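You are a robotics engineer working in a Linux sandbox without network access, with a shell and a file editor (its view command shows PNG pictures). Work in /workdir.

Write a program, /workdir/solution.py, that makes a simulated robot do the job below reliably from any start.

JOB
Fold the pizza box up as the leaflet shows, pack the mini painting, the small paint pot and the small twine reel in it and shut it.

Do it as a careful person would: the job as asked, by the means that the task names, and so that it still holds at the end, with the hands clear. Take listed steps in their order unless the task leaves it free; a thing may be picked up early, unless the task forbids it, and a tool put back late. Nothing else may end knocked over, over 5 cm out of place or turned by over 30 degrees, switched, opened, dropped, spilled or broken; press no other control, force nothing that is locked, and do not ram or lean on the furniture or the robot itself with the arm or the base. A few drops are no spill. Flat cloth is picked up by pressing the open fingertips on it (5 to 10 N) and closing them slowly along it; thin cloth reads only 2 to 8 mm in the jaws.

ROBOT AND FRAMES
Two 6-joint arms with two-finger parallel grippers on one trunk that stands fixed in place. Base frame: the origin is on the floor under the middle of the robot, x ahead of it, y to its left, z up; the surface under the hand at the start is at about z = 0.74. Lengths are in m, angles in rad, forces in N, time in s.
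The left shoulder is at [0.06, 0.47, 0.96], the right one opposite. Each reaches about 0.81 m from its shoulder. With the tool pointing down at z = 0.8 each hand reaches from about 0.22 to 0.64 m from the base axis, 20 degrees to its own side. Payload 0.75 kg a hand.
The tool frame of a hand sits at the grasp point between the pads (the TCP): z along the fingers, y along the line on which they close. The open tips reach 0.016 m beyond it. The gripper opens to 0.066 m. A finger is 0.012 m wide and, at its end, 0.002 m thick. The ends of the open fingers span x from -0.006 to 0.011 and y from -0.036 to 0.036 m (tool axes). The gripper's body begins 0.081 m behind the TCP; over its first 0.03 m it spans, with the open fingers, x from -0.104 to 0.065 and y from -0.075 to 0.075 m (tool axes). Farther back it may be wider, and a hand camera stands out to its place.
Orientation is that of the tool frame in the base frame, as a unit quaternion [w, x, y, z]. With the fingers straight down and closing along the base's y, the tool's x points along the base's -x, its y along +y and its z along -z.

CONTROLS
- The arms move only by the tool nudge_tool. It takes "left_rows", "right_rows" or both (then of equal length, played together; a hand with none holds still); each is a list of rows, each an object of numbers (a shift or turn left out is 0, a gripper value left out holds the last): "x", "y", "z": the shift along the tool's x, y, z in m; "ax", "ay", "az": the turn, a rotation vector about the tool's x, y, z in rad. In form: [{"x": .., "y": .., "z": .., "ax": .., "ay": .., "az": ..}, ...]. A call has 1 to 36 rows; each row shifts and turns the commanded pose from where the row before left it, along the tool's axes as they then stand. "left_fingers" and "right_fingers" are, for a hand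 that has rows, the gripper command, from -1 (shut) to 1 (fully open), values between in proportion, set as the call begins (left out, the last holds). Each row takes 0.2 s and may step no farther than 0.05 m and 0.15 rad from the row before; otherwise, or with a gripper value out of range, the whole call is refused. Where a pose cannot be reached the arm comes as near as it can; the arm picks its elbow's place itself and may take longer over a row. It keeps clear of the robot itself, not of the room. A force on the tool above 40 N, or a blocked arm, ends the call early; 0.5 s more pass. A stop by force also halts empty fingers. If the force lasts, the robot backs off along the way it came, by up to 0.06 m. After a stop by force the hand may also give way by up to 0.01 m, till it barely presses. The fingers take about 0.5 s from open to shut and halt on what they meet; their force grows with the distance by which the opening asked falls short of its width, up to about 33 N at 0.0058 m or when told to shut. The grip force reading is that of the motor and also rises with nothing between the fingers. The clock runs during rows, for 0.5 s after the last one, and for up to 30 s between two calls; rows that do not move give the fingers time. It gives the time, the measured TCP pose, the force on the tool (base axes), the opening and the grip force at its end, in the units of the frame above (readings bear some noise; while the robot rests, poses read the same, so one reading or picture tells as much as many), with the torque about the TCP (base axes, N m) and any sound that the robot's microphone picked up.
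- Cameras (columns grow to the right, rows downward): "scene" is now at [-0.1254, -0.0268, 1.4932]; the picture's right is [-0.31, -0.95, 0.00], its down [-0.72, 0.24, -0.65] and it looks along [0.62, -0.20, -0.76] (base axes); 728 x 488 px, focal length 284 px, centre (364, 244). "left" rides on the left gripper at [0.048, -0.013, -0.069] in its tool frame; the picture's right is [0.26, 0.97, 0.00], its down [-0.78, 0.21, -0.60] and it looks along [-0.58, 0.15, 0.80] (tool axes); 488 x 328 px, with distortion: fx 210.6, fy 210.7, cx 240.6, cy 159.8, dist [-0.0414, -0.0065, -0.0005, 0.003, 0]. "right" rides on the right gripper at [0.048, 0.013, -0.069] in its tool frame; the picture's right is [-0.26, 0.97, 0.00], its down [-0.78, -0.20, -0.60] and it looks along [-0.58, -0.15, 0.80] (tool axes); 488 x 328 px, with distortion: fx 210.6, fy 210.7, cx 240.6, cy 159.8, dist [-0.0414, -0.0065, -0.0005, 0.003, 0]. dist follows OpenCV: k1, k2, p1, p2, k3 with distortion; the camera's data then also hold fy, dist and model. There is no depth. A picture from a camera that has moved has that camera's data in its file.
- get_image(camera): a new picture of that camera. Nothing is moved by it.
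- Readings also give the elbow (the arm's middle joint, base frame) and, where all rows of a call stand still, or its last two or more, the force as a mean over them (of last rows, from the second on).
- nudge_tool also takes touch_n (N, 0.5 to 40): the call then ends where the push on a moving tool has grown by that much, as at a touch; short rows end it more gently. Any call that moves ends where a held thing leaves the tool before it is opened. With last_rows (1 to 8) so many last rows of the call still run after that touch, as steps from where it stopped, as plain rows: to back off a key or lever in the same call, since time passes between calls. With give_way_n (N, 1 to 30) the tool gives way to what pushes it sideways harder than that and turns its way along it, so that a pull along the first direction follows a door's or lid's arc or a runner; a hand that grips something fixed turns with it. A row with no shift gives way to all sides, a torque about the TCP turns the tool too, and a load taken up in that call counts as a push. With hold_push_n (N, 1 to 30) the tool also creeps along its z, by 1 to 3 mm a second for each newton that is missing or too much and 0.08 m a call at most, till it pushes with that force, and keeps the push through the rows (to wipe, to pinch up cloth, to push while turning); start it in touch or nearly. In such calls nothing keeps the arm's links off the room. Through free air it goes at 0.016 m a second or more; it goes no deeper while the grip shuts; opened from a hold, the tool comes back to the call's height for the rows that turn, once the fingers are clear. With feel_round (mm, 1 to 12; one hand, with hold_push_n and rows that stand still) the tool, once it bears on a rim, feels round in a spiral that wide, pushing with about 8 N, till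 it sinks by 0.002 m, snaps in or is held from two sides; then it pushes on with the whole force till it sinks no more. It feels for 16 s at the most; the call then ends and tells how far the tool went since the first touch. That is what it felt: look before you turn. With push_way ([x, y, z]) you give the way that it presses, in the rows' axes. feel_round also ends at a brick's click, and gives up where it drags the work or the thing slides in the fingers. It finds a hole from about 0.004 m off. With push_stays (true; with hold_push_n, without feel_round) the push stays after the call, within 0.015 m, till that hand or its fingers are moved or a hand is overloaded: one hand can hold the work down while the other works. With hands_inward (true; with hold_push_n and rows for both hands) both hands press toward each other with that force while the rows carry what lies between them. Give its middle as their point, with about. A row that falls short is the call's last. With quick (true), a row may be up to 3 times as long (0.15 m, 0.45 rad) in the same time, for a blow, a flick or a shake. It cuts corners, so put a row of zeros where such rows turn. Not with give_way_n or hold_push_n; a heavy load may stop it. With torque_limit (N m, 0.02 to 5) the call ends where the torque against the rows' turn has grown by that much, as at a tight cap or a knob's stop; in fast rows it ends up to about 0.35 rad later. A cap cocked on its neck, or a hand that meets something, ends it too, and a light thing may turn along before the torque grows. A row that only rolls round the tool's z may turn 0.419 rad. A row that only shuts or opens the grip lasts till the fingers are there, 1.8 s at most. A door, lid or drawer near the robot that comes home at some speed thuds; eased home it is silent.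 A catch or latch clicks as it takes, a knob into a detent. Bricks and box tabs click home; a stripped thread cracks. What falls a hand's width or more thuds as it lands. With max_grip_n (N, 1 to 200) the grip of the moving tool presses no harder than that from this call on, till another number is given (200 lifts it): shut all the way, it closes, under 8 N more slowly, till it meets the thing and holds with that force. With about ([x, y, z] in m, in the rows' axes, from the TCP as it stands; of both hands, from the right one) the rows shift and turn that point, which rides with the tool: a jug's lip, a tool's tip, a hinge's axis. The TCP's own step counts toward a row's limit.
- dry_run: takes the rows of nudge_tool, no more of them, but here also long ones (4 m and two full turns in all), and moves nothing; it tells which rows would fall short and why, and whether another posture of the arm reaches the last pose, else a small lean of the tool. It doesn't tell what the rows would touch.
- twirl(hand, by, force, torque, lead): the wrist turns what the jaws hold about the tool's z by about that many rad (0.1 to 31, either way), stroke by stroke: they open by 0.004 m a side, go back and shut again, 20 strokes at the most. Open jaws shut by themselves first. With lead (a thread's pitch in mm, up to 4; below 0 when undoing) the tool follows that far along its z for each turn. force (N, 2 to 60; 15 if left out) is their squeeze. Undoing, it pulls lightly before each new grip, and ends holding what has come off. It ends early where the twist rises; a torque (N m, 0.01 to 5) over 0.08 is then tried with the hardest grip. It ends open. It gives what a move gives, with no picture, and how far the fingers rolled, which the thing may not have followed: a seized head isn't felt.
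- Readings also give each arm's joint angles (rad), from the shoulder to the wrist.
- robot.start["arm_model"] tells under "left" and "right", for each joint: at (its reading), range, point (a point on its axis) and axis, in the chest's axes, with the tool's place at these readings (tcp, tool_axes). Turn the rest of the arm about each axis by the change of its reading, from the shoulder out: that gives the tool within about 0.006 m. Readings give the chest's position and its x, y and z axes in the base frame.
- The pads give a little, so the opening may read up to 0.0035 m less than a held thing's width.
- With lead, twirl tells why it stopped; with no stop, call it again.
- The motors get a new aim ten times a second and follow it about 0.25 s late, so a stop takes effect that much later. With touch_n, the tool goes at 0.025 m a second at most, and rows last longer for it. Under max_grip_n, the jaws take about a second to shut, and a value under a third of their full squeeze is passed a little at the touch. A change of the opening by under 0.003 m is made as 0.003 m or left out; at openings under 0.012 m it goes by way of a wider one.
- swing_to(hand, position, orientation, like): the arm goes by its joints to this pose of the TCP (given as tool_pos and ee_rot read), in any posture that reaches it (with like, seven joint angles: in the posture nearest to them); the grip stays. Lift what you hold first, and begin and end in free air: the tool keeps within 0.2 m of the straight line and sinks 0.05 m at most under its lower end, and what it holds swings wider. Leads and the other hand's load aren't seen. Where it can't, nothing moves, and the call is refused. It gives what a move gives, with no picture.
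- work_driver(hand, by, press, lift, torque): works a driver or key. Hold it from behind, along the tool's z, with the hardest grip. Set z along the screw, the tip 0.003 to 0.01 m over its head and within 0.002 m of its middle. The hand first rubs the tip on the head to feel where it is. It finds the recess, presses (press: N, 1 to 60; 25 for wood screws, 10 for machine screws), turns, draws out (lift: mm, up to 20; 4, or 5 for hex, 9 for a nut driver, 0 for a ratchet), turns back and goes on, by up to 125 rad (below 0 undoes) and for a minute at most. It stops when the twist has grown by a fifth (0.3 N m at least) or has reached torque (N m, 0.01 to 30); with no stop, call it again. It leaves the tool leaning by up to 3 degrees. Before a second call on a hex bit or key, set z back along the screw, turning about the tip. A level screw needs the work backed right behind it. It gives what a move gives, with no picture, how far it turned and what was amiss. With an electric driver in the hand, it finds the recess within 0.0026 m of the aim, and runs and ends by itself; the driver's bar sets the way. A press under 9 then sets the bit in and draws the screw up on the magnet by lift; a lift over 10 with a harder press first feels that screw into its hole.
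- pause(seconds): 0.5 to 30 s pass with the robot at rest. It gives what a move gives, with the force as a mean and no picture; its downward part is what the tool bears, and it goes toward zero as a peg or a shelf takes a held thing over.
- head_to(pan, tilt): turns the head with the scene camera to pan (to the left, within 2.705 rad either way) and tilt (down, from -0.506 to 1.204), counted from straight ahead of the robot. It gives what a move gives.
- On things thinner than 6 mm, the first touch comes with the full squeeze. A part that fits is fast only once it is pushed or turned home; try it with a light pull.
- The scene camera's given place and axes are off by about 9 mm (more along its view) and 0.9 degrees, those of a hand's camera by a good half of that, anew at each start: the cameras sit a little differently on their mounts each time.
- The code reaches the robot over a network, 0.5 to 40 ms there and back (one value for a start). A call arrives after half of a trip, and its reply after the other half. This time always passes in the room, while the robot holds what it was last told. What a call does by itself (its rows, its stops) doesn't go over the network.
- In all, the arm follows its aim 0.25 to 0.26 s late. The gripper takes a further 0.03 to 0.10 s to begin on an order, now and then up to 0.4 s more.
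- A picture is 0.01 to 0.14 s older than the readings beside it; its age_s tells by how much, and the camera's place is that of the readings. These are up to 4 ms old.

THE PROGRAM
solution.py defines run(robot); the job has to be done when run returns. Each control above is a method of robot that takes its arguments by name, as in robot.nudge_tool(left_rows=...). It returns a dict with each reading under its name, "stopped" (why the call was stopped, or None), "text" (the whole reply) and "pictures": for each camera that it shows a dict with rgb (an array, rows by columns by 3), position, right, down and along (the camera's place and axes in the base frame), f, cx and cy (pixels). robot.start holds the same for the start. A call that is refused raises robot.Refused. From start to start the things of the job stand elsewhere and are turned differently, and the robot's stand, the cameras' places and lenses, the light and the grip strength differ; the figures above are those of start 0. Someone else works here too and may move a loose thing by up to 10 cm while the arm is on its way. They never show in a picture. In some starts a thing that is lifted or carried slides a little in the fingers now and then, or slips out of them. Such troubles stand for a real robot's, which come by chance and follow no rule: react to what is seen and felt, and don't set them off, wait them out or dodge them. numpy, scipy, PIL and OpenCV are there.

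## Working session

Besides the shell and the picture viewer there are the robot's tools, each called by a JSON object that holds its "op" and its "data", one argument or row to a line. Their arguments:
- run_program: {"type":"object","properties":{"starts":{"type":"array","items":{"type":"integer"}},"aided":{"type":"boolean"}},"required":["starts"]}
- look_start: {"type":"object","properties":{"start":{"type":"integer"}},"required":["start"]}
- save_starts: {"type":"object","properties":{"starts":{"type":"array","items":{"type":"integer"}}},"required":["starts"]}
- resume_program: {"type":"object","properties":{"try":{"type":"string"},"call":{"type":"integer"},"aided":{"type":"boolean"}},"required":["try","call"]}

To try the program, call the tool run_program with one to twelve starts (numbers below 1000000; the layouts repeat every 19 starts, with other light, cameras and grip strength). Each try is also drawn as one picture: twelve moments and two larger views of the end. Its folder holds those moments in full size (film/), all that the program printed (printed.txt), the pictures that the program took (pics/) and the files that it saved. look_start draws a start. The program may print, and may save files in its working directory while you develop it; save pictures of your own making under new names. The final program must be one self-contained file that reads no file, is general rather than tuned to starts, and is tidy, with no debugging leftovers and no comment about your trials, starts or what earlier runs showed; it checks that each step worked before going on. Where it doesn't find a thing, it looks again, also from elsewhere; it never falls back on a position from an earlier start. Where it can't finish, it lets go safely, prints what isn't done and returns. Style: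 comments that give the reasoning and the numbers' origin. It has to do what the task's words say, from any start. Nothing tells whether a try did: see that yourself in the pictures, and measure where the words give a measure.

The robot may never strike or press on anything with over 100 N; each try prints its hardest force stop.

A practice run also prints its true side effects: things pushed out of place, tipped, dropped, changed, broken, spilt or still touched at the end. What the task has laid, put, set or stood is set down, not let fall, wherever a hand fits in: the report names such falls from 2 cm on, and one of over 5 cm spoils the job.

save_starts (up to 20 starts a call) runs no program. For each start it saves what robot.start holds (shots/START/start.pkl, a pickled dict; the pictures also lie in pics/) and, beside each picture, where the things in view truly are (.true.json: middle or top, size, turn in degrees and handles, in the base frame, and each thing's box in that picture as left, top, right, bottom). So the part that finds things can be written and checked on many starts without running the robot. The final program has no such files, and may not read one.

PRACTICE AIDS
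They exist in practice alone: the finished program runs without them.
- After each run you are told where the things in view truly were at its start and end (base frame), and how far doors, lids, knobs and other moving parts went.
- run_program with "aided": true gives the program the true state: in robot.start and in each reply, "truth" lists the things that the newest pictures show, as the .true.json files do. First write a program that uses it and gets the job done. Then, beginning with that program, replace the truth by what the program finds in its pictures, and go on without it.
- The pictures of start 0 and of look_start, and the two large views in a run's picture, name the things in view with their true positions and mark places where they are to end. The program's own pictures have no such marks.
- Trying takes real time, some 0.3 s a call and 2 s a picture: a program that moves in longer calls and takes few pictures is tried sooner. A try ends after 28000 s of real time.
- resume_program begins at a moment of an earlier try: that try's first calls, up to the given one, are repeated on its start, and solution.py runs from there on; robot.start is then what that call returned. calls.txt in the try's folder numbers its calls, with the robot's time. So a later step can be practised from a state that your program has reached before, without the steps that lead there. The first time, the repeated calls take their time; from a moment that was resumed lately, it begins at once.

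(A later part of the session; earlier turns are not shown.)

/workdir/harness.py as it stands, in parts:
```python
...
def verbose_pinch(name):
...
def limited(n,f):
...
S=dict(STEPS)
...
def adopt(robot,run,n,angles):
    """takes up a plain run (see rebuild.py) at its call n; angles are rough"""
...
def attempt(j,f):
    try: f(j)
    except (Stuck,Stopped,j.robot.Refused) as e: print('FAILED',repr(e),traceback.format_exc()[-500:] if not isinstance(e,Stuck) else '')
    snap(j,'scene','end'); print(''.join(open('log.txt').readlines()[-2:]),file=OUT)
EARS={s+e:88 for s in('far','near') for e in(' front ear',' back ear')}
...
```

```bash
cd /workdir && sed -n '/def fold_up/,/def look_at_front/p' src/f_fold.py; cat strip.py; cat harness.py; cat rebuild.py
```

```text
    def fold_up(self, name, least, upto=141):
        """Steps 2 and 6: a side wall, wing or flap, till it rests at `least` degrees or more."""
        pinches = [Pinch(self, name, side) for side in (1, -1)]
        flattest = 16 if name.endswith("side") else 22      # tilts of the hand that bend either to about 150 degrees
        # A wing's angle is seen only roughly: however it looks, it is laid flat once, and twice if that is cut short.
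        owed = 2 * name.endswith("wing")
        holds = itertools.cycle(((18, 19), (18, 16), (12, 21), (18, 23), (12, 14)))
        for _ in range(24):
            if self.box[name] >= least and owed <= 0:
                return
            pinch = pinches[self.prepare([[(self.right, p.extremes())] for p in pinches], -0.015 * pinches[0].out)]
            angle = self.box[name]
            with contextlib.suppress(Stopped):
                if angle < FLAT:
                    pinch.loosen(angle, *next(holds))
                elif angle < 21:
                    pinch.lift(angle)
                elif angle < 62:
                    pinch.fold(angle, upto)
                else:
                    owed -= 1
                    pinch.flatten(min(angle, 85), flattest)
                    owed = 0
            pinch.leave()
            ears = [name.split()[0] + end + " ear" for end in (" front", " back") if name.endswith("side")]
            # A side wall that is laid right down presses its ears against the bottom and bends them outward.
            self.look(self.right, [{name: a, **dict.fromkeys(ears, b)} for a in range(0, 118, 3)
                                   for b in ((0, -10, -20) if a > 65 and ears else (0,))])
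            if 21 <= angle < 62:
                upto = min(141, upto + 8)
            elif angle >= 62 and self.box[name] < least:
                flattest = max(5, flattest - 8)
        raise Stuck("the %s does not stay up" % name)

    def fold_ear(self, side, end):
        """Step 3: one finger sweeps the ear round, then the jaws squeeze it against the side wall.

        The left hand pins the front of the blank, or the box would just turn."""
        name, arm = "%s %s ear" % (side, end), self.right
        s, e = 1 if side == "far" else -1, 1 if end == "front" else -1
        lean = 20 * (e > 0)     # the front ears are at the end of the arm's reach

        def pose(inward, beyond, z, width, out=0, yaw=0.0, force=0):
            """The outer fingertip, counted from the ear's crease; it pushes square to the ear."""
            at = (s * (91.7 - inward), e * (92.9 + beyond + (46 - z) * 0.7 * np.tan(np.radians(lean))), z)
            closing = rot_z(np.radians(s * e * yaw * (lean + 4))) @ U * e
            return Pose(at, leaning(s * out, -e * lean, closing), finger(s * e, width * MM),
                        force * unit([-s * beyond, -e * inward, 0]), width * MM)

        # Pushed near its top, the ear tips the side wall over and digs its lower corner into the card.
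        # So the finger leans outward and turns with the ear, to touch it with its tip alone.
        behind = [pose(-50, 10, 14, 66), pose(-36, 30, 13, 66, 4, 0.5), pose(-14, 45, 12, 66, 10, 1)]
        sweep = [pose(-14, 45, 12, 40, 10, 1, 1), pose(10, 48, 12, 40, 10, 1, 4), pose(26, 38, 14, 40, 10, 0.7, 5),
                 pose(30, 22, 18, 40, 5, 0.2, 6), pose(24, 4, 20, 40, force=6)]
        # Nearly shut, the jaws come out past the ear's face, so that the inner finger gets behind it.
        round_it = [([pose(16, 4, 20, 26)], 0.017),
                    ([pose(14, 4, 20, 12), pose(12, 20, 20, 12), pose(0, 21, 20, 12)], 0.017),
                    ([pose(-32, 21, 20, 56)], 0.022), ([pose(-32, 0, 20, 56), pose(-28, -30, 20, 56)], 0.01)]
        pins = [Pose((0, 185, 3), leaning(-10, lean, (-0.35, 1, 0)), width=0.0) for lean in (28, 38)]
        extremes = [behind[0], behind[2], sweep[2], round_it[2][0][0], round_it[3][0][1]]
        for _ in range(5):
            pin = pins[self.prepare([[(self.left, [pin]), (arm, extremes)] for pin in pins])]
            with contextlib.suppress(Stopped):
                self.hold_down(self.left, pin, 21)
                self.follow(arm, behind, OPEN, 0.01)
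                self.push(arm, blended(sweep, 0.007) + sweep[-1:], 0.04)
                for poses, step in round_it:
                    self.follow(arm, poses, poses[0].width, step)
                self.grip(arm, 0.014 * (end == "front"), max_grip_n=10)
                self.grip(arm, 0.056, max_grip_n=200)
                self.follow(arm, [pose(-30, 22, 20, 56)])
            self.withdraw(arm, 0.056)
            self.withdraw(self.left)
            self.look(arm, [{name: a} for a in range(-45, 130, 4)])
            if self.box[name] > 72:
                return
        raise Stuck("the %s does not stay in" % name)

    def look_at_front(self):
"""strip.py run t0 t1 [cams]: montage of the program's pictures between two robot times"""
import sys,re,glob,json,cv2,numpy as np
from core import Camera
run,t0,t1=sys.argv[1],float(sys.argv[2]),float(sys.argv[3]); cams=sys.argv[4].split(',') if len(sys.argv)>4 else ['scene']
cx,cy=[float(a) for a in sys.argv[5].split(',')] if len(sys.argv)>5 else (0.37,-0.1)
T={int(l.split()[0]):float(l.split()[1]) for l in open(f'runs/{run}/calls.txt')}
P=[]
G=[int(l.split()[0]) for l in open(f'runs/{run}/calls.txt') if 'get_image' in l]
F=[f for f in sorted(glob.glob(f'runs/{run}/pics/*.png'),key=lambda f:int(f.split('/')[-1].split('_')[0])) if int(f.split('/')[-1].split('_')[0])]
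print(len(G),len(F))
for n,f in zip(G,F):
    c=f.split('/')[-1][:-4].split('_')[1]
    if c not in cams or not t0<=T.get(n,0)<=t1: continue
    im=cv2.imread(f); p=json.load(open(f[:-4]+'.json'))
    if c=='scene':
        q=Camera.of(p).project(np.array([cx,cy,0.81])); k=p['f']*0.33
        M=np.array([[k/244,0,q[0]-k],[0,k/244,q[1]-k*328/488]])
        im=cv2.warpAffine(im,M,(488,328),flags=cv2.INTER_CUBIC|cv2.WARP_INVERSE_MAP)
    else: im=im[::-1,::-1].copy()
    cv2.putText(im,'%d %s %.0fs'%(n,c,T[n]),(4,16),0,0.55,(0,0,255),2); P.append(im)
P=P[:16]; w=4 if len(P)>6 else 3; P+=[P[0]*0]*(-len(P)%w)
cv2.imwrite('tmp/s.png',np.vstack([np.hstack(P[i:i+w]) for i in range(0,len(P),w)]))
"""dev helpers: call counting, checkpoints, truth printing"""
import signal, time, pickle, os, sys, numpy as np, cv2, traceback
import core
from core import *
np.set_printoptions(precision=1,suppress=True,linewidth=200)
def _late(*a): raise SystemExit('WATCHDOG')
signal.signal(signal.SIGALRM,_late); T0=time.time(); LIMIT=[5000]
def pet():
    if time.time()-T0>LIMIT[0]: _late()
    signal.alarm(240)
class Spy:
    def __init__(s,robot,n=0):
        pet(); s.r=robot; s.n=n; s.start=robot.start; s.Refused=robot.Refused
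        s.truth={t['name']:t for t in robot.start.get('truth',[])}; s.fresh={}; s.pics=[]; s.raw={}; s.last=robot.start; s.npic=0
    def __getattr__(s,k):
        def f(**kw):
            s.n+=1; pet()
            r=getattr(s.r,k)(**kw)
            if k!='get_image': s.last=r
            else:
                s.npic+=1
                s.fresh={t['name']:t for t in r.get('truth',[])}; s.truth.update(s.fresh); s.raw[kw['camera']]=r['pictures'][kw['camera']]
            if r['stopped']: print('   [%d] STOPPED'%s.n,r['stopped'][:150],'@',caller())
            for l in r['text'].split('\n'):
                if any(w in l.lower() for w in ('sound','click','thud','hear','short','slip')): print('   [%d]'%s.n,l[:150],'@',caller())
            return r
        return f
def caller():
    fs=[f for f in traceback.extract_stack() if f.filename.endswith('core.py') and f.name not in ('play','move','follow','push','grip')]
    return ' '.join('%s:%d'%(f.name,f.lineno) for f in fs[-3:])
def save(job,name):
    r=job.robot; job.robot=None
    pickle.dump((r.n,{k:[t.place for t in v] if k=='things' else v for k,v in job.__dict__.items() if k!='look'}),open(f'ck_{name}.pkl','wb')); job.robot=r
    print('CHECKPOINT',name,'call',r.n,'t=%.0f real %.0f cpu %.0f'%(r.last['time'],time.time()-T0,time.process_time()))
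def load(robot,path,cls=None):
    n,d=pickle.load(open('/workdir/runs/'+path+'.pkl','rb'))
    j=(cls or Dev).__new__(cls or Dev); j.__dict__.update(pinned=None,carrying=False,doubts=[],things=things_to_pack()); pl=d.pop('things',None); j.__dict__.update(d); [setattr(t,'place',p) for t,p in zip(j.things,pl or [])]; j.robot=Spy(robot,n)
    return j
TN={'left side':'far side','right side':'near side','left front ear':'far front ear','right front ear':'near front ear','left back ear':'far back ear','right back ear':'near back ear','front wall':'front','wall top':'top','inner wall':'inner','back wall':'back','lid':'lid','left lid wing':'far wing','right lid wing':'near wing','lid flap':'flap'}
SH={'far side':'fS','near side':'nS','far front ear':'fFE','near front ear':'nFE','far back ear':'fBE','near back ear':'nBE','front':'F','top':'T','inner':'I','back':'B','lid':'L','far wing':'fW','near wing':'nW','flap':'P'}
def true_angles(job):
    T=job.robot.truth
    return {v:T['pizza box '+k]['now'] for k,v in TN.items() if 'pizza box '+k in T}
def true_place(job):
    b=job.robot.truth.get('pizza box')
    return np.array([*b['centre'][:2],wrap(np.radians(b['yaw']+180))]) if b else None
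def keep_pic(job,cam,tag):
    p=job.robot.raw[cam]; im=p['rgb'][...,::-1].copy()
    if cam=='scene':
        c=Camera.of(p).project(np.array([job.box.place[0],job.box.place[1]-0.05,0.79])); k=p['f']*0.4
        M=np.array([[k/244,0,c[0]-k],[0,k/244,c[1]-k*328/488]])
        im=cv2.warpAffine(im,M,(488,328),flags=cv2.INTER_CUBIC|cv2.WARP_INVERSE_MAP)
    else: im=im[::-1,::-1].copy()
    cv2.putText(im,'%d %s'%(job.robot.n,tag),(4,16),0,0.55,(0,0,255),2)
    job.robot.pics.append(im); P=job.robot.pics[-16:]; w=4 if len(P)>6 else 3
    P=P+[im*0]*(-len(P)%w)
    cv2.imwrite('sheet.png',np.vstack([np.hstack(P[i:i+w]) for i in range(0,len(P),w)]))
def snap(job,cam='scene',tag=''):
    job.robot.get_image(camera=cam); keep_pic(job,cam,tag)
    print('[%d]'%job.robot.n,tag,' '.join('%s=%.0f'%(SH[k],v) for k,v in true_angles(job).items() if abs(v)>1),true_place(job)*[1000,1000,57.3] if true_place(job) is not None else '')
_track=core.track
JOB=[None]
def logged_track(box,above,camera,guesses,arm=None,near=None):
    j=JOB[0]; t=time.process_time(); out=_track(box,above,camera,guesses,arm,near); b,play,share=out
    if j is None: return out
    ta,tp=true_angles(j),true_place(j)
    worked={n for g in guesses for n in g}
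    s=' '.join('%s=%.0f'%(SH[k],b[k])+('(%+.0f)'%(b[k]-ta[k]) if k in ta and abs(b[k]-ta[k])>2.5 else '')+('!!' if k in ta and abs(b[k]-ta[k])>8 else '') for k in SH if k in worked or abs(b[k]-box[k])>4 or abs(b[k]-ta.get(k,b[k]))>4)
    e=''
    if tp is not None:
        d=(b.place-tp)*[1000,1000,57.3]
        if getattr(j,'gauge',None) is None: j.gauge=d
        e='err %s'%(d-j.gauge)
    print('[%d] look %s %s | at %s %s play %.0f share %.2f %.1fs'%(j.robot.n,arm.name[0] if arm else '-',s,np.round(b.place*[1000,1000,57.3]),e,np.abs(play).max()*1e3,share,time.process_time()-t))
    import copy
    pickle.dump(dict(box=(box.place,box.angles),above=j.robot.raw['scene'],err=j.scene_error,guesses=guesses,arm=arm,near=(j.robot.raw[arm.name],near.joints,near.width) if arm else None,truth=(tp,ta),gauge=getattr(j,'gauge',None),out=(b.place,b.angles,play,share)),open('look_%04d.pkl'%j.robot.n,'wb'))
    if guesses or share<0.6: keep_pic(j,arm.name if arm else 'scene',' '.join(SH[k] for k in worked))
    return out
core.track=logged_track
Base=getattr(core,'Job',Folder)
TRACE=[None]
class Dev(Base):
    def play(self,arm,*a,**k):
        try: return super().play(arm,*a,**k)
        finally:
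            c=caller()
            if TRACE[0] and TRACE[0](arm,c): trace(self,arm,c.split()[-1])
    def swing(self,arm,p,R):
        if arm.lost: print('   resync',arm.name[0],np.round((arm.pose()[0]-arm.forward(arm.goal)[0])*1e3))
        return super().swing(arm,p,R)
    def look(self,*a,**k):
        JOB[0]=self; return super().look(*a,**k)
    def shift(self,arm,handle,place):
        print('[%d] shift'%self.robot.n,arm.name[0],'press' if handle.force.any() else 'clamp',handle.at,'from',np.round(self.box.place*[1000,1000,57.3]),'to',np.round(place*[1000,1000,57.3]))
        return super().shift(arm,handle,place)
    def prepare(self,works,drift=np.zeros(3)):
        t=time.process_time(); k=super().prepare(works,drift); here=self.box.place[None]
        print('[%d] prepared %s: %d rooms'%(self.robot.n,sys._getframe(1).f_code.co_name,k),np.array([self.room_for(w,here)[0] for w in works])*1e3,'box %.1f'%(self.room_for_box(here,drift)[0]*1e3),'%.1fs'%(time.process_time()-t))
        return k
def rep(j,a,tag=''):
    L=j.robot.last; t=[j.where(a,finger(s,a.width)) for s in (1,-1)]
    print(f'[{j.robot.n}]',tag,'tips',t[0],t[1],'w %.1f'%(a.width*1e3),'F',j.box.R.T@np.array(L[a.name+'_contact_force']),'grip',L[a.name+'_grip_force'])
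STEPS=[('cal',lambda j:j.survey()),
 ('fs',lambda j:j.fold_up('far side',83)),('ns',lambda j:j.fold_up('near side',83)),
 ('e1',lambda j:j.fold_ear('near','back')),('e2',lambda j:j.fold_ear('far','back')),('e3',lambda j:j.fold_ear('far','front')),('e4',lambda j:j.fold_ear('near','front')),
 ('rf',lambda j:j.raise_front()),('roll',lambda j:j.roll_front()),
 ('fw',lambda j:j.fold_up('far wing',85)),('nw',lambda j:j.fold_up('near wing',85)),('flap',lambda j:j.fold_up('flap',44,125)),
 ('back',lambda j:j.raise_back()),('pack',lambda j:j.pack()),('lid',lambda j:j.shut_lid())]
def quiet():
    global OUT
    OUT=sys.stdout; sys.stdout=open('log.txt','w',buffering=1)
def go(robot,ck=None,last=None,steps=None):
    quiet()
    steps=steps or STEPS; names=[n for n,_ in steps]
    if robot.start['time']>1 and not ck: ck=find_ck(robot); print('from',ck)
    if ck: j=load(robot,ck); first=names.index(ck.split('ck_')[1])+1
    else: j=Dev(Spy(robot)); first=0
    JOB[0]=j
    try:
        for n,f in steps[first:names.index(last)+1 if last else None]:
            f(j); save(j,n)
    except (Stuck,Stopped,robot.Refused) as e:
        print('FAILED in',n,repr(e),traceback.format_exc()[-500:] if not isinstance(e,Stuck) else '')
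    if j.box is not None: snap(j,'scene','end')
    print(''.join(open('log.txt').readlines()[-2:]),file=OUT)
    return j
def full(robot,last=None):
    """as core.run, with checkpoints"""
    quiet(); names=[n for n,_ in STEPS]
    if robot.start['time']>1: ck=find_ck(robot); print('from',ck); j=load(robot,ck); first=names.index(ck.split('ck_')[1])+1
    else: j=Dev(Spy(robot)); first=0
    JOB[0]=j
    def wrap_(n,f):
        def g(): f(); save(j,n)
        return n,g
    st=[wrap_(n,f) for n,(_,f) in zip(names,j.steps())][first:names.index(last)+1 if last else None]
    undone=j.work(st); print('UNDONE',undone)
    if j.box is not None: snap(j,'scene','end')
    print(''.join(open('log.txt').readlines()[-2:]),file=OUT)
def angle_now(j,name,arm=None):
    for c in ([arm.name] if arm else [])+['scene']:
        j.robot.get_image(camera=c)
        k=[a for a,b in TN.items() if b==name][0]
        if 'pizza box '+k in j.robot.fresh: return j.robot.fresh['pizza box '+k]['now']
    return np.nan
def verbose_pinch(name):
    st=Pinch.step
    def step(p,tilt,width,opening,grip,down,*a,**k):
        try: st(p,tilt,width,opening,grip,down,*a,**k)
        finally:
            j=p.bench; L=j.robot.last; t=[j.where(p.arm,finger(s*p.side,p.arm.width)) for s in (1,-1)]
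            an=angle_now(j,name or p.name,p.arm); b=j.robot.fresh.get('pizza box')
            print('  [%d] t%.1f op %s g%d in %s out %s w %.1f F %s sq %.0f | %.0f'%(j.robot.n,tilt,opening and round(opening),grip,t[0],t[1],p.width,np.round(j.box.R.T@np.array(L['right_contact_force'])),p.arm.squeeze,an),b['centre'][:2] if b else '')
    Pinch.step=step

def trace(j,a,tag):
    L=j.robot.last; t=[j.where(a,finger(s,a.width)) for s in (1,-1)]; n=j.robot.n
    gp,gR=a.forward(a.goal); miss=(a.pose()[0]-gp)@j.box.R/MM
    old=true_angles(j)
    for c in CAMS:
        c=a.name if c=='hand' else c
        j.robot.get_image(camera=c); keep_pic(j,c,tag)
    tp=true_place(j); d=np.r_[(tp[:2]-j.box.place[:2])@j.box.R[:2,:2]*1e3,np.degrees(tp[2]-j.box.place[2])]+(j.gauge*0 if getattr(j,'gauge',None) is not None else 0)
    print(f'  [{n}]',tag,a.name[0],np.round(t[0]),np.round(t[1]),'miss',np.round(miss),'w%.0f'%(a.width*1e3),'F',np.round(j.box.R.T@np.array(L[a.name+'_contact_force'])),'g%.0f'%L[a.name+'_grip_force'],'|',' '.join('%s=%.1f'%(SH[k],v) for k,v in true_angles(j).items() if abs(v-old.get(k,0))>0.7),'box',np.round(d),'z%.0f'%((j.robot.truth['pizza box']['centre'][2]-0.741)*1e3))
CAMS=['scene']
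def find_ck(robot):
    import glob,re
    for f in sorted(glob.glob('/workdir/runs/*/log.txt'),reverse=True):
        for m in re.finditer(r'CHECKPOINT (\w+) call (\d+) t=(\d+)',open(f).read()):
            if abs(int(m[3])-robot.start['time'])<2.5:
                p=f.split('/')[-2]+'/ck_'+m[1]
                a=pickle.load(open('/workdir/runs/'+p+'.pkl','rb'))[1]['arms']['right']
                if np.abs(a.forward(a.joints)[0]-robot.start['right_tool_pos']).max()<0.003: return p
    raise SystemExit('no checkpoint')

def limited(n,f):
    def g(j):
        k=[0]; look=j.look
        def l(arm=None,guesses=()):
            look(arm,guesses); k[0]+=bool(guesses)
            if k[0]>=n: raise Stuck('enough')
        j.look=l
        try: f(j)
        finally: del j.look
    return g
def on(arm,*names,cam='scene'):
    CAMS[:]=[cam]
    TRACE[0]=lambda a,c: arm in(a.name,'both') and any(n in c for n in names) and not any(n in c for n in('prepare','approach','travel','leave','withdraw','hold_down'))
S=dict(STEPS)

_find=Thing.find
def logged_find(t,shot,camera,near,reach):
    ok=_find(t,shot,camera,near,reach); j=JOB[0]
    if j is None: return ok
    T=j.robot.fresh.get(t.name); e=''
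    if ok and T: e='err %s'%(np.round((t.place[:2]-T['centre'][:2])*1e3))+(' turn %.0f'%np.degrees(wrap(2*(t.place[2]-np.radians(T['yaw']+90)))/2) if not t.radius else '')+(' tilt %s'%T['tilt'] if T.get('tilt') else '')
    if not ok or shot.name!='scene' or (T and np.abs(t.place[:2]-T['centre'][:2]).max()>0.006): print('[%d] find'%j.robot.n,t.name.split()[-1],shot.name,np.round(t.place*[1e3,1e3,57.3]) if ok else 'NONE %s'%(T and T['centre']),e)
    if shot.name!='scene' or not ok:
        keep_pic(j,shot.name,t.name.split()[-1]); pickle.dump((j.robot.raw[shot.name],camera,near,reach,t.name,T),open('find_%04d.pkl'%j.robot.n,'wb'))
    return ok
Thing.find=logged_find
_plan=Job.plan_holds
def logged_plan(j,t):
    R,pose=_plan(j,t); f=lambda R:'turn %.0f lean %.0f'%(np.degrees(np.arctan2(-R[0,1],R[1,1])),np.degrees(np.arccos(-R[2,2])))
    print('[%d] plan'%j.robot.n,t.name,'take',f(R),'put',f(pose.R)); return R,pose
Job.plan_holds=logged_plan
_let=Job.let_go
def logged_let(j,t):
    print('[%d] let go'%j.robot.n,t.name,'fallen',t.fallen,'w %.1f'%(j.left.width*1e3),'at',j.where(j.left,GRIP),'F',j.robot.last['left_contact_force']); _let(j,t)
Job.let_go=logged_let

def adopt(robot,run,n,angles):
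    """takes up a plain run (see rebuild.py) at its call n; angles are rough"""
    quiet(); j=load(robot,run+'/survey'); j.robot.n=n; JOB[0]=j; j.time=robot.start['time']
    for a in j.arms.values():
        a.read(robot.start); a.aim=a.joints+a.lag(a.joints,0); a.goal=a.joints+a.offsets; a.lost=True; a.heading=np.zeros(6)
    for c in('left','right','scene'): j.robot.get_image(camera=c)
    j.box=Box(true_place(j)).bent({**angles,**true_angles(j)})
    print('adopted',true_angles(j)); j.look(None,[{}]); snap(j,'scene','adopted')
    return j
def attempt(j,f):
    try: f(j)
    except (Stuck,Stopped,j.robot.Refused) as e: print('FAILED',repr(e),traceback.format_exc()[-500:] if not isinstance(e,Stuck) else '')
    snap(j,'scene','end'); print(''.join(open('log.txt').readlines()[-2:]),file=OUT)
EARS={s+e:88 for s in('far','near') for e in(' front ear',' back ear')}
AT_RF={'far side':84,'near side':82,**EARS,'front':37}
AT_PACK={'far side':89,'near side':89,**EARS,'front':90,'top':81,'inner':98,'far wing':90,'near wing':90,'flap':52,'back':35,'lid':10}
"""rebuild.py run: redo the survey of a plain run offline -> runs/run/survey.pkl"""
import sys,glob,json,pickle,cv2,numpy as np
from core import *
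def pic(f):
    p=json.load(open(f[:-4]+'.json')); p['rgb']=cv2.imread(f)[...,::-1].copy(); return p
class R: pass
class Off(Job):
    def play(s,arm,postures,width=None,**k):
        q=postures[-1]; arm.goal=q[0] if isinstance(q,tuple) else q
    def swing(s,arm,p,R): arm.goal=arm.inverse(p,R)
    def shot(s,name):
        f=s.F.pop(0); assert name in f,(name,f); p=pic(f); arm=s.arms.get(name)
        if not arm: return Shot(name,p)
        c=Camera.of(p); R=c.R@arm.given_camera.R.T
        return Shot(name,p,arm.inverse(c.t-R@arm.given_camera.t,R),OPEN)
for run in sys.argv[1:]:
    r=R(); r.start=pickle.load(open('shots/%d/start.pkl'%(int(run.split('start')[1])%19),'rb'))
    j=Off(r)
    for n,a in j.arms.items(): a.given_camera.lens=Camera.of(pic(f'runs/{run}/pics/000_{n}.png')).lens
    j.F=[f for f in sorted(glob.glob(f'runs/{run}/pics/*.png'),key=lambda f:int(f.split('/')[-1].split('_')[0])) if int(f.split('/')[-1].split('_')[0])]
    j.survey(); del j.F; j.robot=None
    print(run,j.box.place,[np.round(a.offsets,3) for a in j.arms.values()],[np.round(a.given_camera.t,4) for a in j.arms.values()])
    pickle.dump((0,{k:[t.place for t in v] if k=='things' else v for k,v in j.__dict__.items()}),open(f'runs/{run}/survey.pkl','wb'))
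```

```bash
cd /workdir && awk '$2>740 && $2<1000' runs/129_start570/calls.txt | awk '{printf "%s:%s:%s ", $1,$2,substr($4,1,3)} END{print ""}'; python3 strip.py 129_start570 740 1000 scene,right
```

```text
505:740.3:nud 506:741.5:nud 507:742.9:nud 508:745.0:nud 509:747.1:nud 510:754.0:nud 511:756.9:nud 512:756.9:get 513:756.9:get 514:758.1:nud 515:759.8:nud 516:760.9:nud 517:763.9:nud 518:765.2:nud 519:766.7:nud 520:766.7:get 521:773.5:nud 522:773.5:get 523:773.5:get 524:774.7:nud 525:776.9:nud 526:778.0:nud 527:778.9:nud 528:780.0:nud 529:780.9:nud 530:781.9:nud 531:783.2:nud 532:784.6:nud 533:786.1:nud 534:787.4:nud 535:788.4:nud 536:789.4:nud 537:790.3:nud 538:791.2:nud 539:793.4:nud 540:793.4:get 541:793.4:get 542:794.9:nud 543:797.1:nud 544:798.2:nud 545:799.1:nud 546:800.2:nud 547:801.1:nud 548:802.1:nud 549:803.4:nud 550:805.2:nud 551:806.5:nud 552:807.9:nud 553:808.6:nud 554:809.7:nud 555:810.8:nud 556:813.0:nud 557:813.0:get 558:813.0:get 559:814.6:nud 560:816.7:nud 561:817.8:nud 562:818.9:nud 563:821.9:nud 564:823.8:nud 565:825.8:nud 566:826.5:nud 567:827.5:nud 568:828.4:nud 569:829.5:nud 570:830.5:nud 571:831.4:nud 572:833.5:nud 573:833.5:get 574:833.5:get 575:841.6:nud 576:841.6:get 577:841.6:get 578:842.8:nud 579:844.6:nud 580:845.5:nud 581:848.2:nud 582:849.5:nud 583:851.0:nud 584:851.0:get 585:857.8:nud 586:857.8:get 587:857.9:get 588:859.0:nud 589:861.2:nud 590:862.3:nud 591:863.4:nud 592:865.8:nud 593:868.0:nud 594:870.2:nud 595:870.9:nud 596:872.2:nud 597:873.7:nud 598:875.0:nud 599:877.2:nud 600:877.2:get 601:877.2:get 602:878.8:nud 603:880.9:nud 604:882.0:nud 605:883.2:nud 606:884.0:nud 607:884.7:nud 608:886.0:nud 609:887.3:nud 610:888.8:nud 611:889.6:nud 612:890.8:nud 613:892.1:nud 614:893.2:nud 615:894.3:nud 616:895.4:nud 617:896.5:nud 618:897.5:nud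 619:899.4:nud 620:899.4:get 621:899.4:get 622:907.7:nud 623:907.7:get 624:907.7:get 625:908.9:nud 626:910.6:nud 627:911.5:nud 628:914.3:nud 629:915.6:nud 630:917.1:nud 631:917.1:get 632:923.9:nud 633:923.9:get 634:923.9:get 635:925.1:nud 636:927.2:nud 637:928.4:nud 638:929.1:nud 639:929.8:nud 640:930.5:nud 641:931.8:nud 642:933.2:nud 643:934.5:nud 644:935.2:nud 645:935.9:nud 646:937.1:nud 647:938.4:nud 648:939.5:nud 649:940.6:nud 650:941.7:nud 651:942.6:nud 652:944.6:nud 653:944.6:get 654:944.6:get 655:952.8:nud 656:952.8:get 657:952.8:get 658:954.0:nud 659:955.7:nud 660:956.6:nud 661:959.3:nud 662:960.6:nud 663:962.2:nud 664:962.2:get 665:969.0:nud 666:969.0:get 667:969.0:get 668:970.2:nud 669:972.3:nud 670:973.4:nud 671:974.7:nud 672:975.9:nud 673:977.1:nud 674:978.5:nud 675:979.8:nud 676:981.1:nud 677:982.3:nud 678:983.0:nud 679:984.3:nud 680:985.4:nud 681:986.5:nud 682:987.7:nud 683:988.8:nud 684:989.7:nud 685:991.6:nud 686:991.6:get 687:991.7:get 
768 768
```

View /workdir/tmp/s.png

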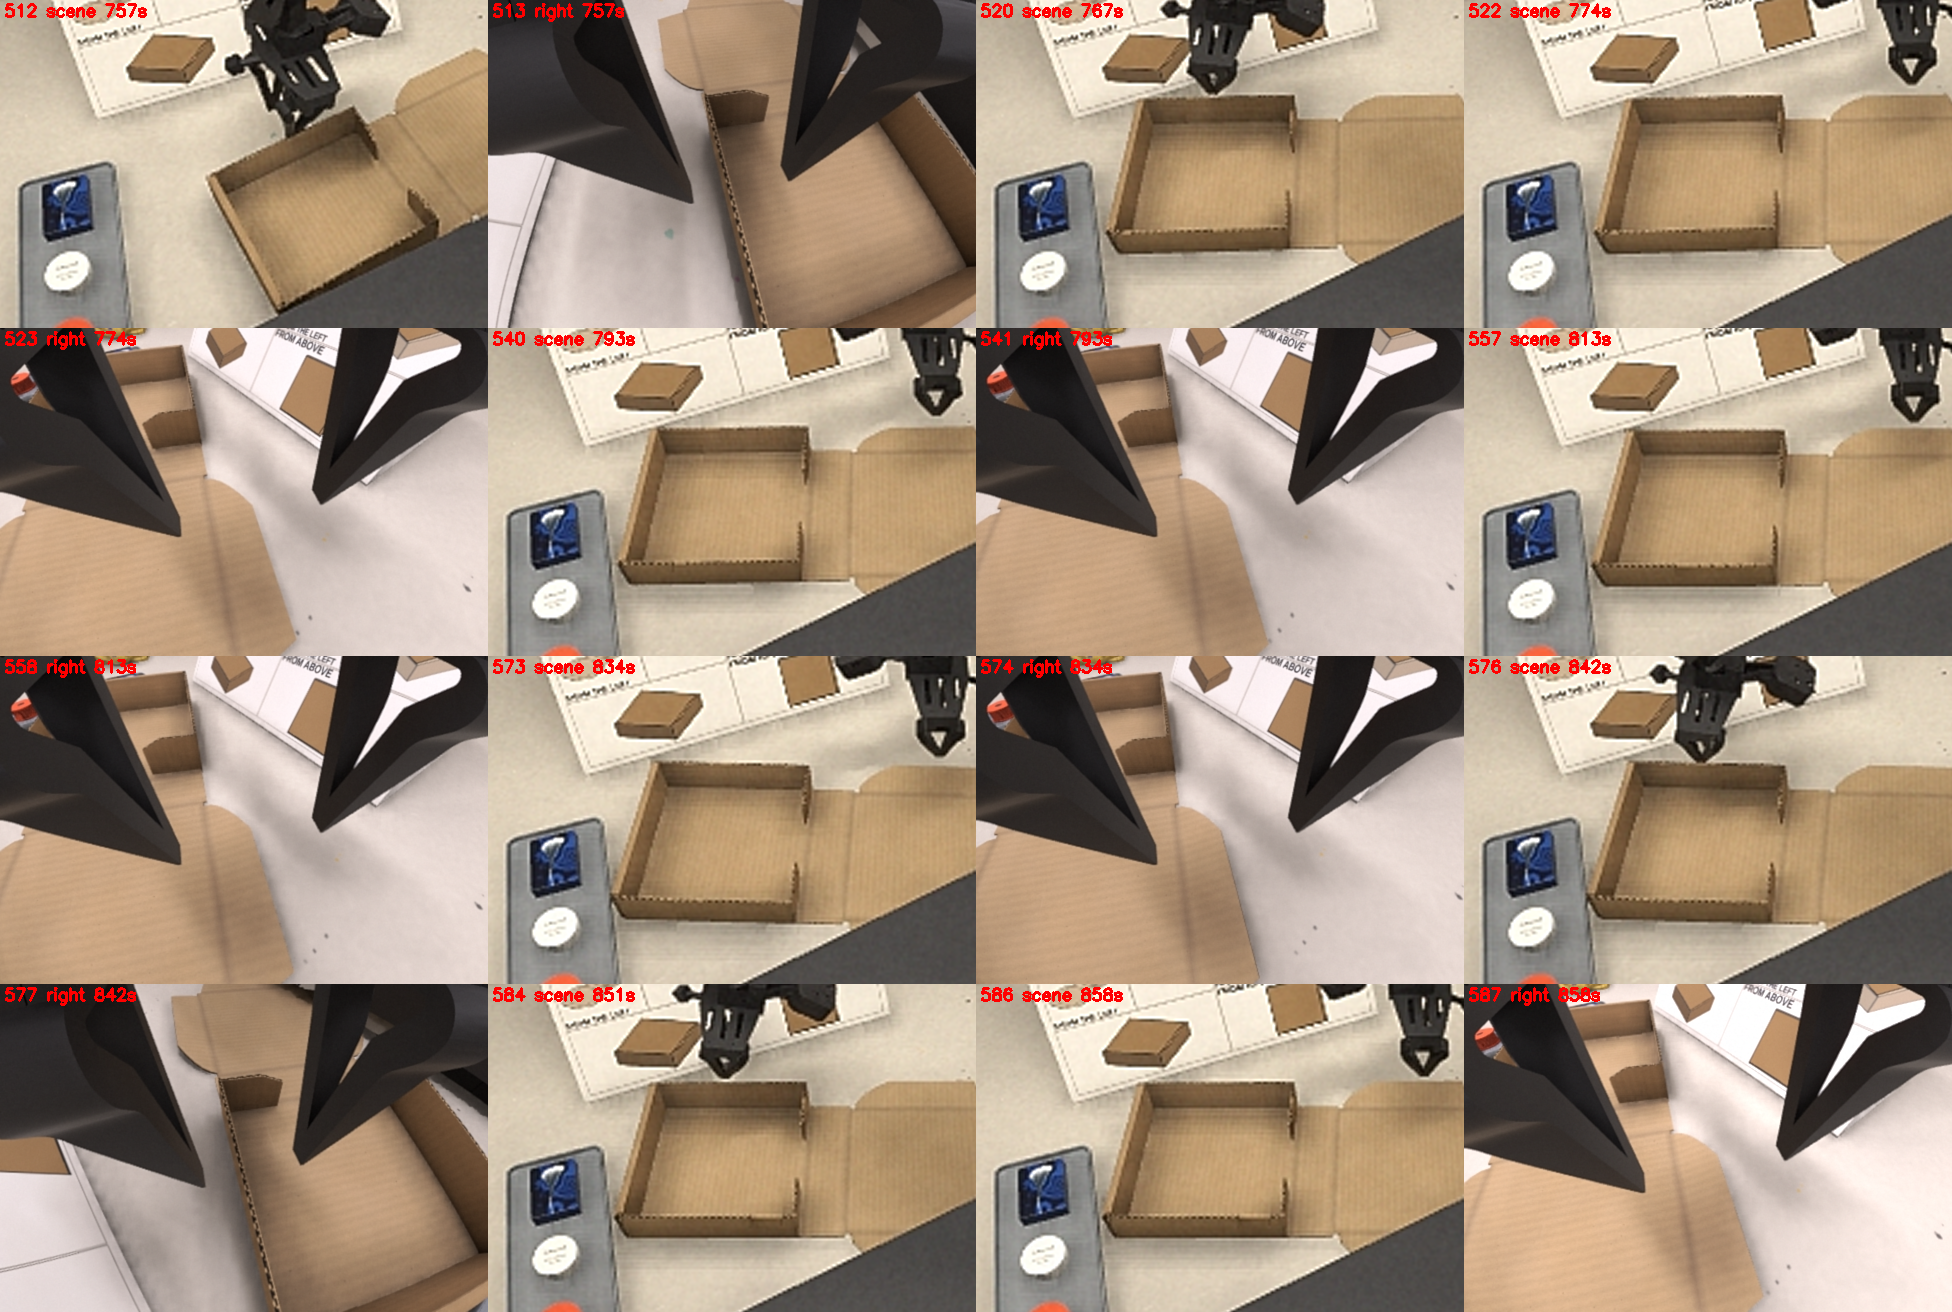

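```bash
cd /workdir && python3 rebuild.py 129_start570 && cat > solution.py <<'E'
import sys; sys.path.insert(0,'/workdir')
from harness import *
def run(robot):
    j=adopt(robot,'129_start570',520,{'far side':89,'near side':89,**EARS,'front':90,'top':81,'inner':98})
    verbose_pinch('far wing')
    attempt(j,limited(6,S['fw']))
E
```

```text
129_start570 [ 0.37483419 -0.2210097   0.0830605 ] [array([-0.024,  0.001, -0.006,  0.049, -0.024,  0.021]), array([-0.021, -0.004,  0.002,  0.031,  0.003,  0.052])] [array([ 0.0486, -0.0136, -0.0701]), array([ 0.0474,  0.0124, -0.0683])]
```

{"op": "resume_program", "data": {
  "try": "129_start570",
  "call": 520,
  "aided": true
}}

```text
start 570: the program ran to its end; ended at 910 s after 163 calls; force stops 7, the hardest at 40 N; side effects: none; picture: runs/130_start570/film.png
truly, at the start (base frame, m): pizza box middle [0.372, -0.217, 0.741], turned -175.0 degrees; mini painting middle [0.451, 0.087, 0.752], turned -99.0 degrees; pizza box inside top [0.372, -0.219, 0.743], turned -175.0 degrees; small paint pot middle [0.362, 0.102, 0.754], turned -99.0 degrees; small twine reel middle [0.285, 0.115, 0.754], turned -99.0 degrees; kit tray middle [0.372, 0.1, 0.745], turned -99.0 degrees; pizza box inner wall middle [0.356, -0.043, 0.741], turned to 0.0 degrees (shut 90.0, open 0.0); pizza box wall top middle [0.359, -0.07, 0.741], turned to -0.0 degrees (shut 90.0, open 0.0); pizza box right side middle [0.257, -0.228, 0.741], turned to 0.0 degrees (shut 90.0, open 0.0); pizza box right front ear middle [0.246, -0.106, 0.741], turned to -0.0 degrees (shut 90.0, open 0.0); pizza box front wall middle [0.361, -0.097, 0.741], turned to -0.0 degrees (shut 90.0, open 0.0); pizza box right back ear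 middle [0.269, -0.348, 0.741], turned to 0.0 degrees (shut 90.0, open 0.0); pizza box back wall middle [0.384, -0.338, 0.741], turned to -0.0 degrees (shut 90.0, open 0.0); pizza box left front ear middle [0.476, -0.085, 0.741], turned to -0.0 degrees (shut 90.0, open 0.0); pizza box left side middle [0.487, -0.207, 0.741], turned to 0.0 degrees (shut 90.0, open 0.0); pizza box left back ear middle [0.498, -0.326, 0.741], turned to 0.0 degrees (shut 90.0, open 0.0)
truly, at the end (base frame, m): pizza box middle [0.391, -0.091, 0.742], turned 151.0 degrees; mini painting middle [0.451, 0.087, 0.752], turned -99.0 degrees; pizza box inside top [0.39, -0.093, 0.743], turned 151.0 degrees; small paint pot middle [0.362, 0.102, 0.754], turned -99.0 degrees; small twine reel middle [0.285, 0.115, 0.754], turned -99.0 degrees; pizza box left lid wing middle [0.351, -0.343, 0.76], turned to 91.2 degrees (shut 90.0, open 0.0); pizza box lid middle [0.277, -0.298, 0.741], turned to 0.0 degrees (shut 90.0, open 0.0); pizza box lid flap middle [0.223, -0.395, 0.742], turned to 0.4 degrees (shut 90.0, open 0.0); pizza box left back ear middle [0.404, -0.203, 0.766], turned to 92.0 degrees (shut 90.0, open 0.0); pizza box back wall middle [0.333, -0.197, 0.742], turned to -0.0 degrees (shut 90.0, open 0.0); pizza box right lid wing middle [0.183, -0.25, 0.742], turned to 0.7 degrees (shut 90.0, open 0.0); pizza box right back ear middle [0.29, -0.14, 0.766], turned to 92.2 degrees (shut 90.0, open 0.0); pizza box left side middle [0.472, -0.136, 0.766], turned to 89.0 degrees (shut 90.0, open 0.0); pizza box right side middle [0.311, -0.047, 0.766], turned to 88.9 degrees (shut 90.0, open 0.0); box leaflet middle [0.646, -0.192, 0.873], turned -96.0 degrees; pizza box left front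 ear middle [0.491, -0.04, 0.766], turned to 89.6 degrees (shut 90.0, open 0.0)
truly, parts that move: pizza box inner wall turns from 90 (shut) to 0 (open) degrees: 0 at the start, -0.1 to 109.3 on the way, 94.7 at the end; pizza box wall top turns from 90 (shut) to 0 (open) degrees: -0 at the start, -0.2 to 97.6 on the way, 84.4 at the end; pizza box right side turns from 90 (shut) to 0 (open) degrees: 0 at the start, 0 to 145.1 on the way, 88.9 at the end; pizza box right front ear turns from 90 (shut) to 0 (open) degrees: -0 at the start, -24 to 164.6 on the way, 89.6 at the end; pizza box front wall turns from 90 (shut) to 0 (open) degrees: -0 at the start, -0.3 to 91.7 on the way, 89.4 at the end; pizza box right back ear turns from 90 (shut) to 0 (open) degrees: 0 at the start, -24 to 172 on the way, 92.2 at the end; pizza box back wall turns from 90 (shut) to 0 (open) degrees: -0 at the start, -0.3 to 1.1 on the way, -0 at the end; pizza box left front ear turns from 90 (shut) to 0 (open) degrees: -0 at the start, -24.1 to 166.7 on the way, 89.6 at the end
[682] look r fW=91 | at [395. -94. -29.] err [1.2 0.4 0.3] play 2 share 0.93 0.6s
[683] end fS=89 nS=89 fFE=90 nFE=90 fBE=92 nBE=92 F=89 T=84 I=95 fW=91 [391. -91. -29.]
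```

```bash
cd /workdir && cat runs/130_start570/log.txt | cut -c1-220
```

```text
adopted {'far side': 89.1, 'near side': 89.0, 'far front ear': 89.6, 'near front ear': 89.6, 'far back ear': 92.1, 'near back ear': 92.3, 'front': 89.4, 'top': 84.4, 'inner': 94.7, 'back': -0.0, 'lid': -0.0, 'far wing': 
[524] look -  | at [ 401. -103.  -27.] err [0. 0. 0.] play 0 share 0.98 0.2s
[525] adopted fS=89 nS=89 fFE=90 nFE=90 fBE=92 nBE=92 F=89 T=84 I=95 [ 398. -100.  -26.]
   resync r [0. 0. 0.]
[529] look r  | at [ 401. -103.  -27.] err [ 0.3  0.2 -0.1] play 1 share 0.93 0.2s
[530] prepared fold_up: 0 rooms [ 12.4 -88.6] box 15.5 0.4s
  [534] t-2.6 op None g200 in [  71.3 -249.7    2.4] out [ 133.2 -250.1   -0.2] w 61.9 F [ 0.  1. 20.] sq 0 | 0 [0.398, -0.1]
  [536] t-2.6 op 50 g9 in [  71.9 -249.5    2.4] out [ 127.2 -249.6    0.2] w 55.4 F [ 4.  1. 21.] sq 8 | 0 [0.398, -0.1]
  [538] t-2.3 op None g9 in [  71.9 -249.5    2.3] out [ 127.3 -249.6    0.1] w 55.4 F [ 6.  1. 28.] sq 9 | 0 [0.398, -0.1]
  [540] t-2.3 op 47 g19 in [  71.9 -249.5    2.3] out [ 127.  -249.5    0.2] w 55.1 F [11.  2. 28.] sq 20 | 0 [0.398, -0.1]
  [542] t5.0 op None g19 in [  71.8 -249.6    2.3] out [ 126.3 -249.7    6.9] w 54.7 F [14.  6. 22.] sq 18 | 10 [0.398, -0.1]
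  [544] t11.0 op None g19 in [  71.5 -249.5    2.8] out [ 124.6 -249.6   12.6] w 54.0 F [12.  7. 22.] sq 16 | 18 [0.398, -0.1]
  [546] t17.0 op None g19 in [  72.5 -249.9    2.8] out [ 117.  -250.2   16. ] w 46.4 F [ 8.  3. 21.] sq 0 | 5 [0.397, -0.1]
  [548] t23.0 op None g19 in [  72.4 -249.8    3. ] out [ 115.1 -250.1   20.4] w 46.1 F [ 9. -1. 20.] sq 0 | 5 [0.397, -0.1]
  [550] t23.0 op None g12 in [  71.3 -250.     3.4] out [ 114.8 -250.2   21.7] w 47.2 F [ 4. -1.  4.] sq 0 | 5 [0.397, -0.1]
  [552] t15.3 op 53 g12 in [  70.4 -250.6    2.9] out [ 120.3 -249.6   16.8] w 51.8 F [-5. -5. 15.] sq 0 | 5 [0.396, -0.1]
  [554] t7.7 op 59 g12 in [  69.9 -250.3    2.6] out [ 128.4 -249.3   10.6] w 59.0 F [-4. -3. 14.] sq 0 | 5 [0.396, -0.1]
  [556] t0.0 op 66 g12 in [  68.8 -250.1    2.4] out [ 134.7 -249.2    2.5] w 65.9 F [-6. -5. 16.] sq 0 | 5 [0.395, -0.099]
[559] look r fW=7 | at [ 399. -102.  -28.] err [1.2 0.1 0.2] play 1 share 0.90 0.6s
[560] prepared fold_up: 0 rooms [ 12.9 -88.6] box 14.1 0.0s
  [564] t-1.0 op 50 g9 in [  68.2 -249.8    2.2] out [ 126.2 -249.7    1.1] w 58.0 F [ 6.  3. 18.] sq 10 | 5 [0.395, -0.099]
  [566] t16.0 op 46 g9 in [  67.4 -249.9    2.8] out [ 121.1 -250.    18. ] w 55.8 F [ 7.  5. 14.] sq 7 | 30 [0.395, -0.099]
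  [568] t32.0 op 43 g9 in [  67.5 -249.4    3.2] out [ 112.4 -249.6   29.8] w 52.2 F [ 8. -4. 25.] sq 10 | 51 [0.395, -0.099]
   [569] STOPPED stopped in row 7 (right hand): the force on the tool passed its limit at 40 N (the readings are from after the stop); the commanded pose is now the me @ fold_up:1589 lift:1506 step:1472
  [570] t48.0 op 38 g9 in [  69.7 -250.1    4.7] out [ 100.8 -249.9   33.7] w 42.5 F [-0. -1. -4.] sq 0 | 32 [0.394, -0.098]
  [572] t48.0 op None g12 in [  69.8 -248.6    4.1] out [  95.3 -249.1   30.5] w 36.7 F [ 5.  3. 12.] sq 0 | 32 [0.394, -0.098]
  [574] t32.0 op 50 g12 in [  68.3 -248.9    3.3] out [ 110.4 -249.    28.9] w 49.3 F [ 1. -0.  7.] sq 0 | 32 [0.39, -0.097]
  [576] t16.0 op 58 g12 in [  66.8 -250.8    2.6] out [ 122.5 -250.2   18.6] w 58.0 F [-4. -3. 15.] sq 0 | 32 [0.388, -0.098]
  [578] t0.0 op 66 g12 in [  66.1 -250.5    2.1] out [ 132.  -249.6    1.7] w 65.9 F [-5. -4. 14.] sq 0 | 32 [0.388, -0.097]
[581] look r fW=32 | at [ 391. -101.  -28.] err [ 0.5 -0.1  0.8] play 1 share 0.90 0.6s
[581] shift r clamp [91.6  0.  28. ] from [ 391. -101.  -28.] to [ 400. -100.  -28.]
   resync r [-1. -3. -1.]
[585] look r  | at [ 391. -101.  -28.] err [ 0.5 -0.2  0.7] play 3 share 0.93 0.2s
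[592] look -  | at [399. -97. -28.] err [ 0.9 -0.1  0.4] play 0 share 0.98 0.2s
[595] look r  | at [398. -98. -28.] err [ 0.9 -0.1  0.4] play 1 share 0.92 0.3s
[596] prepared fold_up: 0 rooms [ 13.8 -87.6] box 8.5 1.7s
  [600] t0.0 op 57 g12 in [  61.9 -249.7    2.4] out [ 119.8 -249.4    2.6] w 58.0 F [ 8.  3. 10.] sq 5 | 32 [0.396, -0.095]
  [602] t0.0 op 48 g12 in [  63.3 -250.3    2.7] out [ 113.3 -250.4    2.9] w 50.0 F [7. 4. 7.] sq 5 | 33 [0.394, -0.093]
  [604] t0.0 op 40 g12 in [  62.6 -250.4    2.4] out [ 107.6 -250.7    2.4] w 45.0 F [ 8.  2. 10.] sq 4 | 38 [0.392, -0.091]
  [606] t16.9 op 33 g12 in [  61.1 -250.1    2.9] out [  93.5 -250.7   12.6] w 33.8 F [ 2.  2. 12.] sq 3 | 74 [0.391, -0.091]
  [608] t32.9 op 30 g12 in [  62.6 -249.6    3.5] out [  86.6 -250.2   18.2] w 28.1 F [ 6. -2. 21.] sq 0 | 93 [0.391, -0.091]
  [610] t48.9 op 25 g12 in [  61.9 -249.4    3.3] out [  76.9 -249.6   19.4] w 22.0 F [10. -4. 25.] sq 0 | 115 [0.39, -0.091]
  [612] t50.0 op 16 g12 in [  61.8 -249.4    3.3] out [  70.2 -249.5   12.7] w 12.6 F [ 7. -5. 27.] sq 0 | 129 [0.389, -0.09]
  [614] t50.0 op 16 g12 in [  61.7 -249.4    3.2] out [  70.3 -249.5   12.9] w 13.0 F [ 8. -4. 26.] sq 0 | 129 [0.389, -0.09]
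  [616] t50.0 op None g12 in [  61.8 -249.4    3.4] out [  71.  -249.5   14. ] w 14.0 F [ 5. -3. 23.] sq 0 | 128 [0.389, -0.09]
  [618] t42.9 op 21 g12 in [  61.8 -249.3    3.8] out [  75.7 -249.4   16.3] w 18.7 F [ 3.  0. 13.] sq 0 | 115 [0.389, -0.09]
  [620] t35.7 op 28 g12 in [  61.7 -249.     3.6] out [  83.5 -249.1   18.9] w 26.6 F [ 1. -4. 11.] sq 0 | 98 [0.389, -0.09]
  [622] t28.6 op 36 g12 in [  61.2 -249.2    3.3] out [  91.9 -248.9   19.9] w 34.9 F [ 1. -2.  9.] sq 0 | 80 [0.389, -0.09]
  [624] t21.4 op 43 g12 in [  60.2 -249.4    3.3] out [  99.5 -249.2   18.5] w 42.1 F [0. 0. 4.] sq 0 | 71 [0.389, -0.09]
  [626] t14.3 op 51 g12 in [  58.5 -250.3    2.9] out [ 107.7 -249.5   15.4] w 50.8 F [-4. -3. 11.] sq 0 | 71 [0.388, -0.09]
  [628] t7.1 op 58 g12 in [  57.9 -249.9    2.6] out [ 116.1 -248.8    9.9] w 58.7 F [-4. -5. 12.] sq 0 | 71 [0.387, -0.089]
  [630] t0.0 op 66 g12 in [  56.7 -250.     2.3] out [ 122.6 -248.9    2.3] w 65.9 F [-8. -5. 16.] sq 0 | 71 [0.387, -0.089]
[633] look r fW=71 | at [390. -92. -30.] err [ 0.8  0.6 -0. ] play 2 share 0.91 0.6s
[633] shift r clamp [91.6  0.  28. ] from [390. -92. -30.] to [ 400. -100.  -28.]
[636] look r  | at [390. -92. -30.] err [ 0.8  0.4 -0.2] play 2 share 0.93 0.3s
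[643] look -  | at [398. -97. -29.] err [0.7 0.3 0. ] play 0 share 0.97 0.2s
[646] look r  | at [398. -97. -29.] err [0.8 0.4 0. ] play 2 share 0.91 0.3s
[647] prepared fold_up: 0 rooms [ 12.5 -87.4] box 7.6 1.9s
  [651] t0.0 op 50 g12 in [  45.8 -249.3    2.5] out [  96.2 -248.9    2.5] w 50.4 F [2. 2. 8.] sq 0 | 74 [0.395, -0.094]
  [653] t16.1 op 42 g12 in [  44.3 -249.     3. ] out [  84.8 -249.6   14.4] w 42.1 F [4. 2. 8.] sq 0 | 104 [0.395, -0.094]
  [655] t32.1 op 37 g12 in [  44.8 -248.6    3.5] out [  75.4 -249.    21.7] w 35.6 F [ 5. -3. 20.] sq 0 | 121 [0.395, -0.094]
  [657] t36.0 op 29 g12 in [  45.1 -248.4    3.6] out [  67.7 -248.6   19.1] w 27.4 F [ 3. -5. 25.] sq 0 | 139 [0.395, -0.094]
  [659] t36.0 op 23 g12 in [  45.4 -248.5    3.4] out [  64.9 -248.7   16.9] w 23.8 F [ 5. -5. 26.] sq 0 | 146 [0.395, -0.094]
  [661] t36.0 op 20 g200 in [  45.5 -248.4    3.5] out [  60.1 -248.5   13.4] w 17.6 F [11. -4. 26.] sq 0 | 158 [0.395, -0.094]
  [663] t29.0 op 20 g200 in [  45.2 -248.1    3.3] out [  60.7 -248.    11.6] w 17.6 F [ 8. -5. 19.] sq 0 | 160 [0.395, -0.094]
  [665] t22.0 op 20 g200 in [  43.6 -248.2    3.3] out [  60.8 -247.9   10.1] w 18.4 F [ 4. -6. 16.] sq 0 | 163 [0.395, -0.093]
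  [667] t22.0 op None g12 in [  43.5 -248.3    3.5] out [  61.6 -248.2   10.7] w 19.4 F [ 3. -1.  5.] sq 0 | 162 [0.394, -0.094]
  [669] t18.3 op 26 g12 in [  41.6 -248.8    3.2] out [  67.3 -248.5   11.6] w 27.0 F [-2. -1.  7.] sq 1 | 152 [0.394, -0.093]
  [671] t14.7 op 34 g12 in [  43.7 -249.2    3.2] out [  77.2 -249.    11.8] w 34.6 F [-1. -2.  5.] sq 2 | 127 [0.393, -0.093]
  [673] t11.0 op 42 g12 in [  42.2 -249.4    2.9] out [  83.9 -248.9   10.9] w 42.5 F [-4. -5. 12.] sq 0 | 95 [0.393, -0.093]
  [675] t7.3 op 50 g12 in [  41.2 -249.     3. ] out [  91.2 -248.4    9.4] w 50.4 F [-5. -4.  9.] sq 0 | 91 [0.392, -0.092]
  [677] t3.7 op 58 g12 in [  40.2 -249.     2.7] out [  98.8 -248.2    6.4] w 58.7 F [-6. -3. 10.] sq 0 | 91 [0.391, -0.091]
  [679] t0.0 op 66 g12 in [  39.  -248.7    2.5] out [ 104.9 -247.7    2.3] w 65.9 F [-7. -4. 13.] sq 1 | 91 [0.391, -0.091]
[682] look r fW=91 | at [395. -94. -29.] err [1.2 0.4 0.3] play 2 share 0.93 0.6s
[683] end fS=89 nS=89 fFE=90 nFE=90 fBE=92 nBE=92 F=89 T=84 I=95 fW=91 [391. -91. -29.]
```

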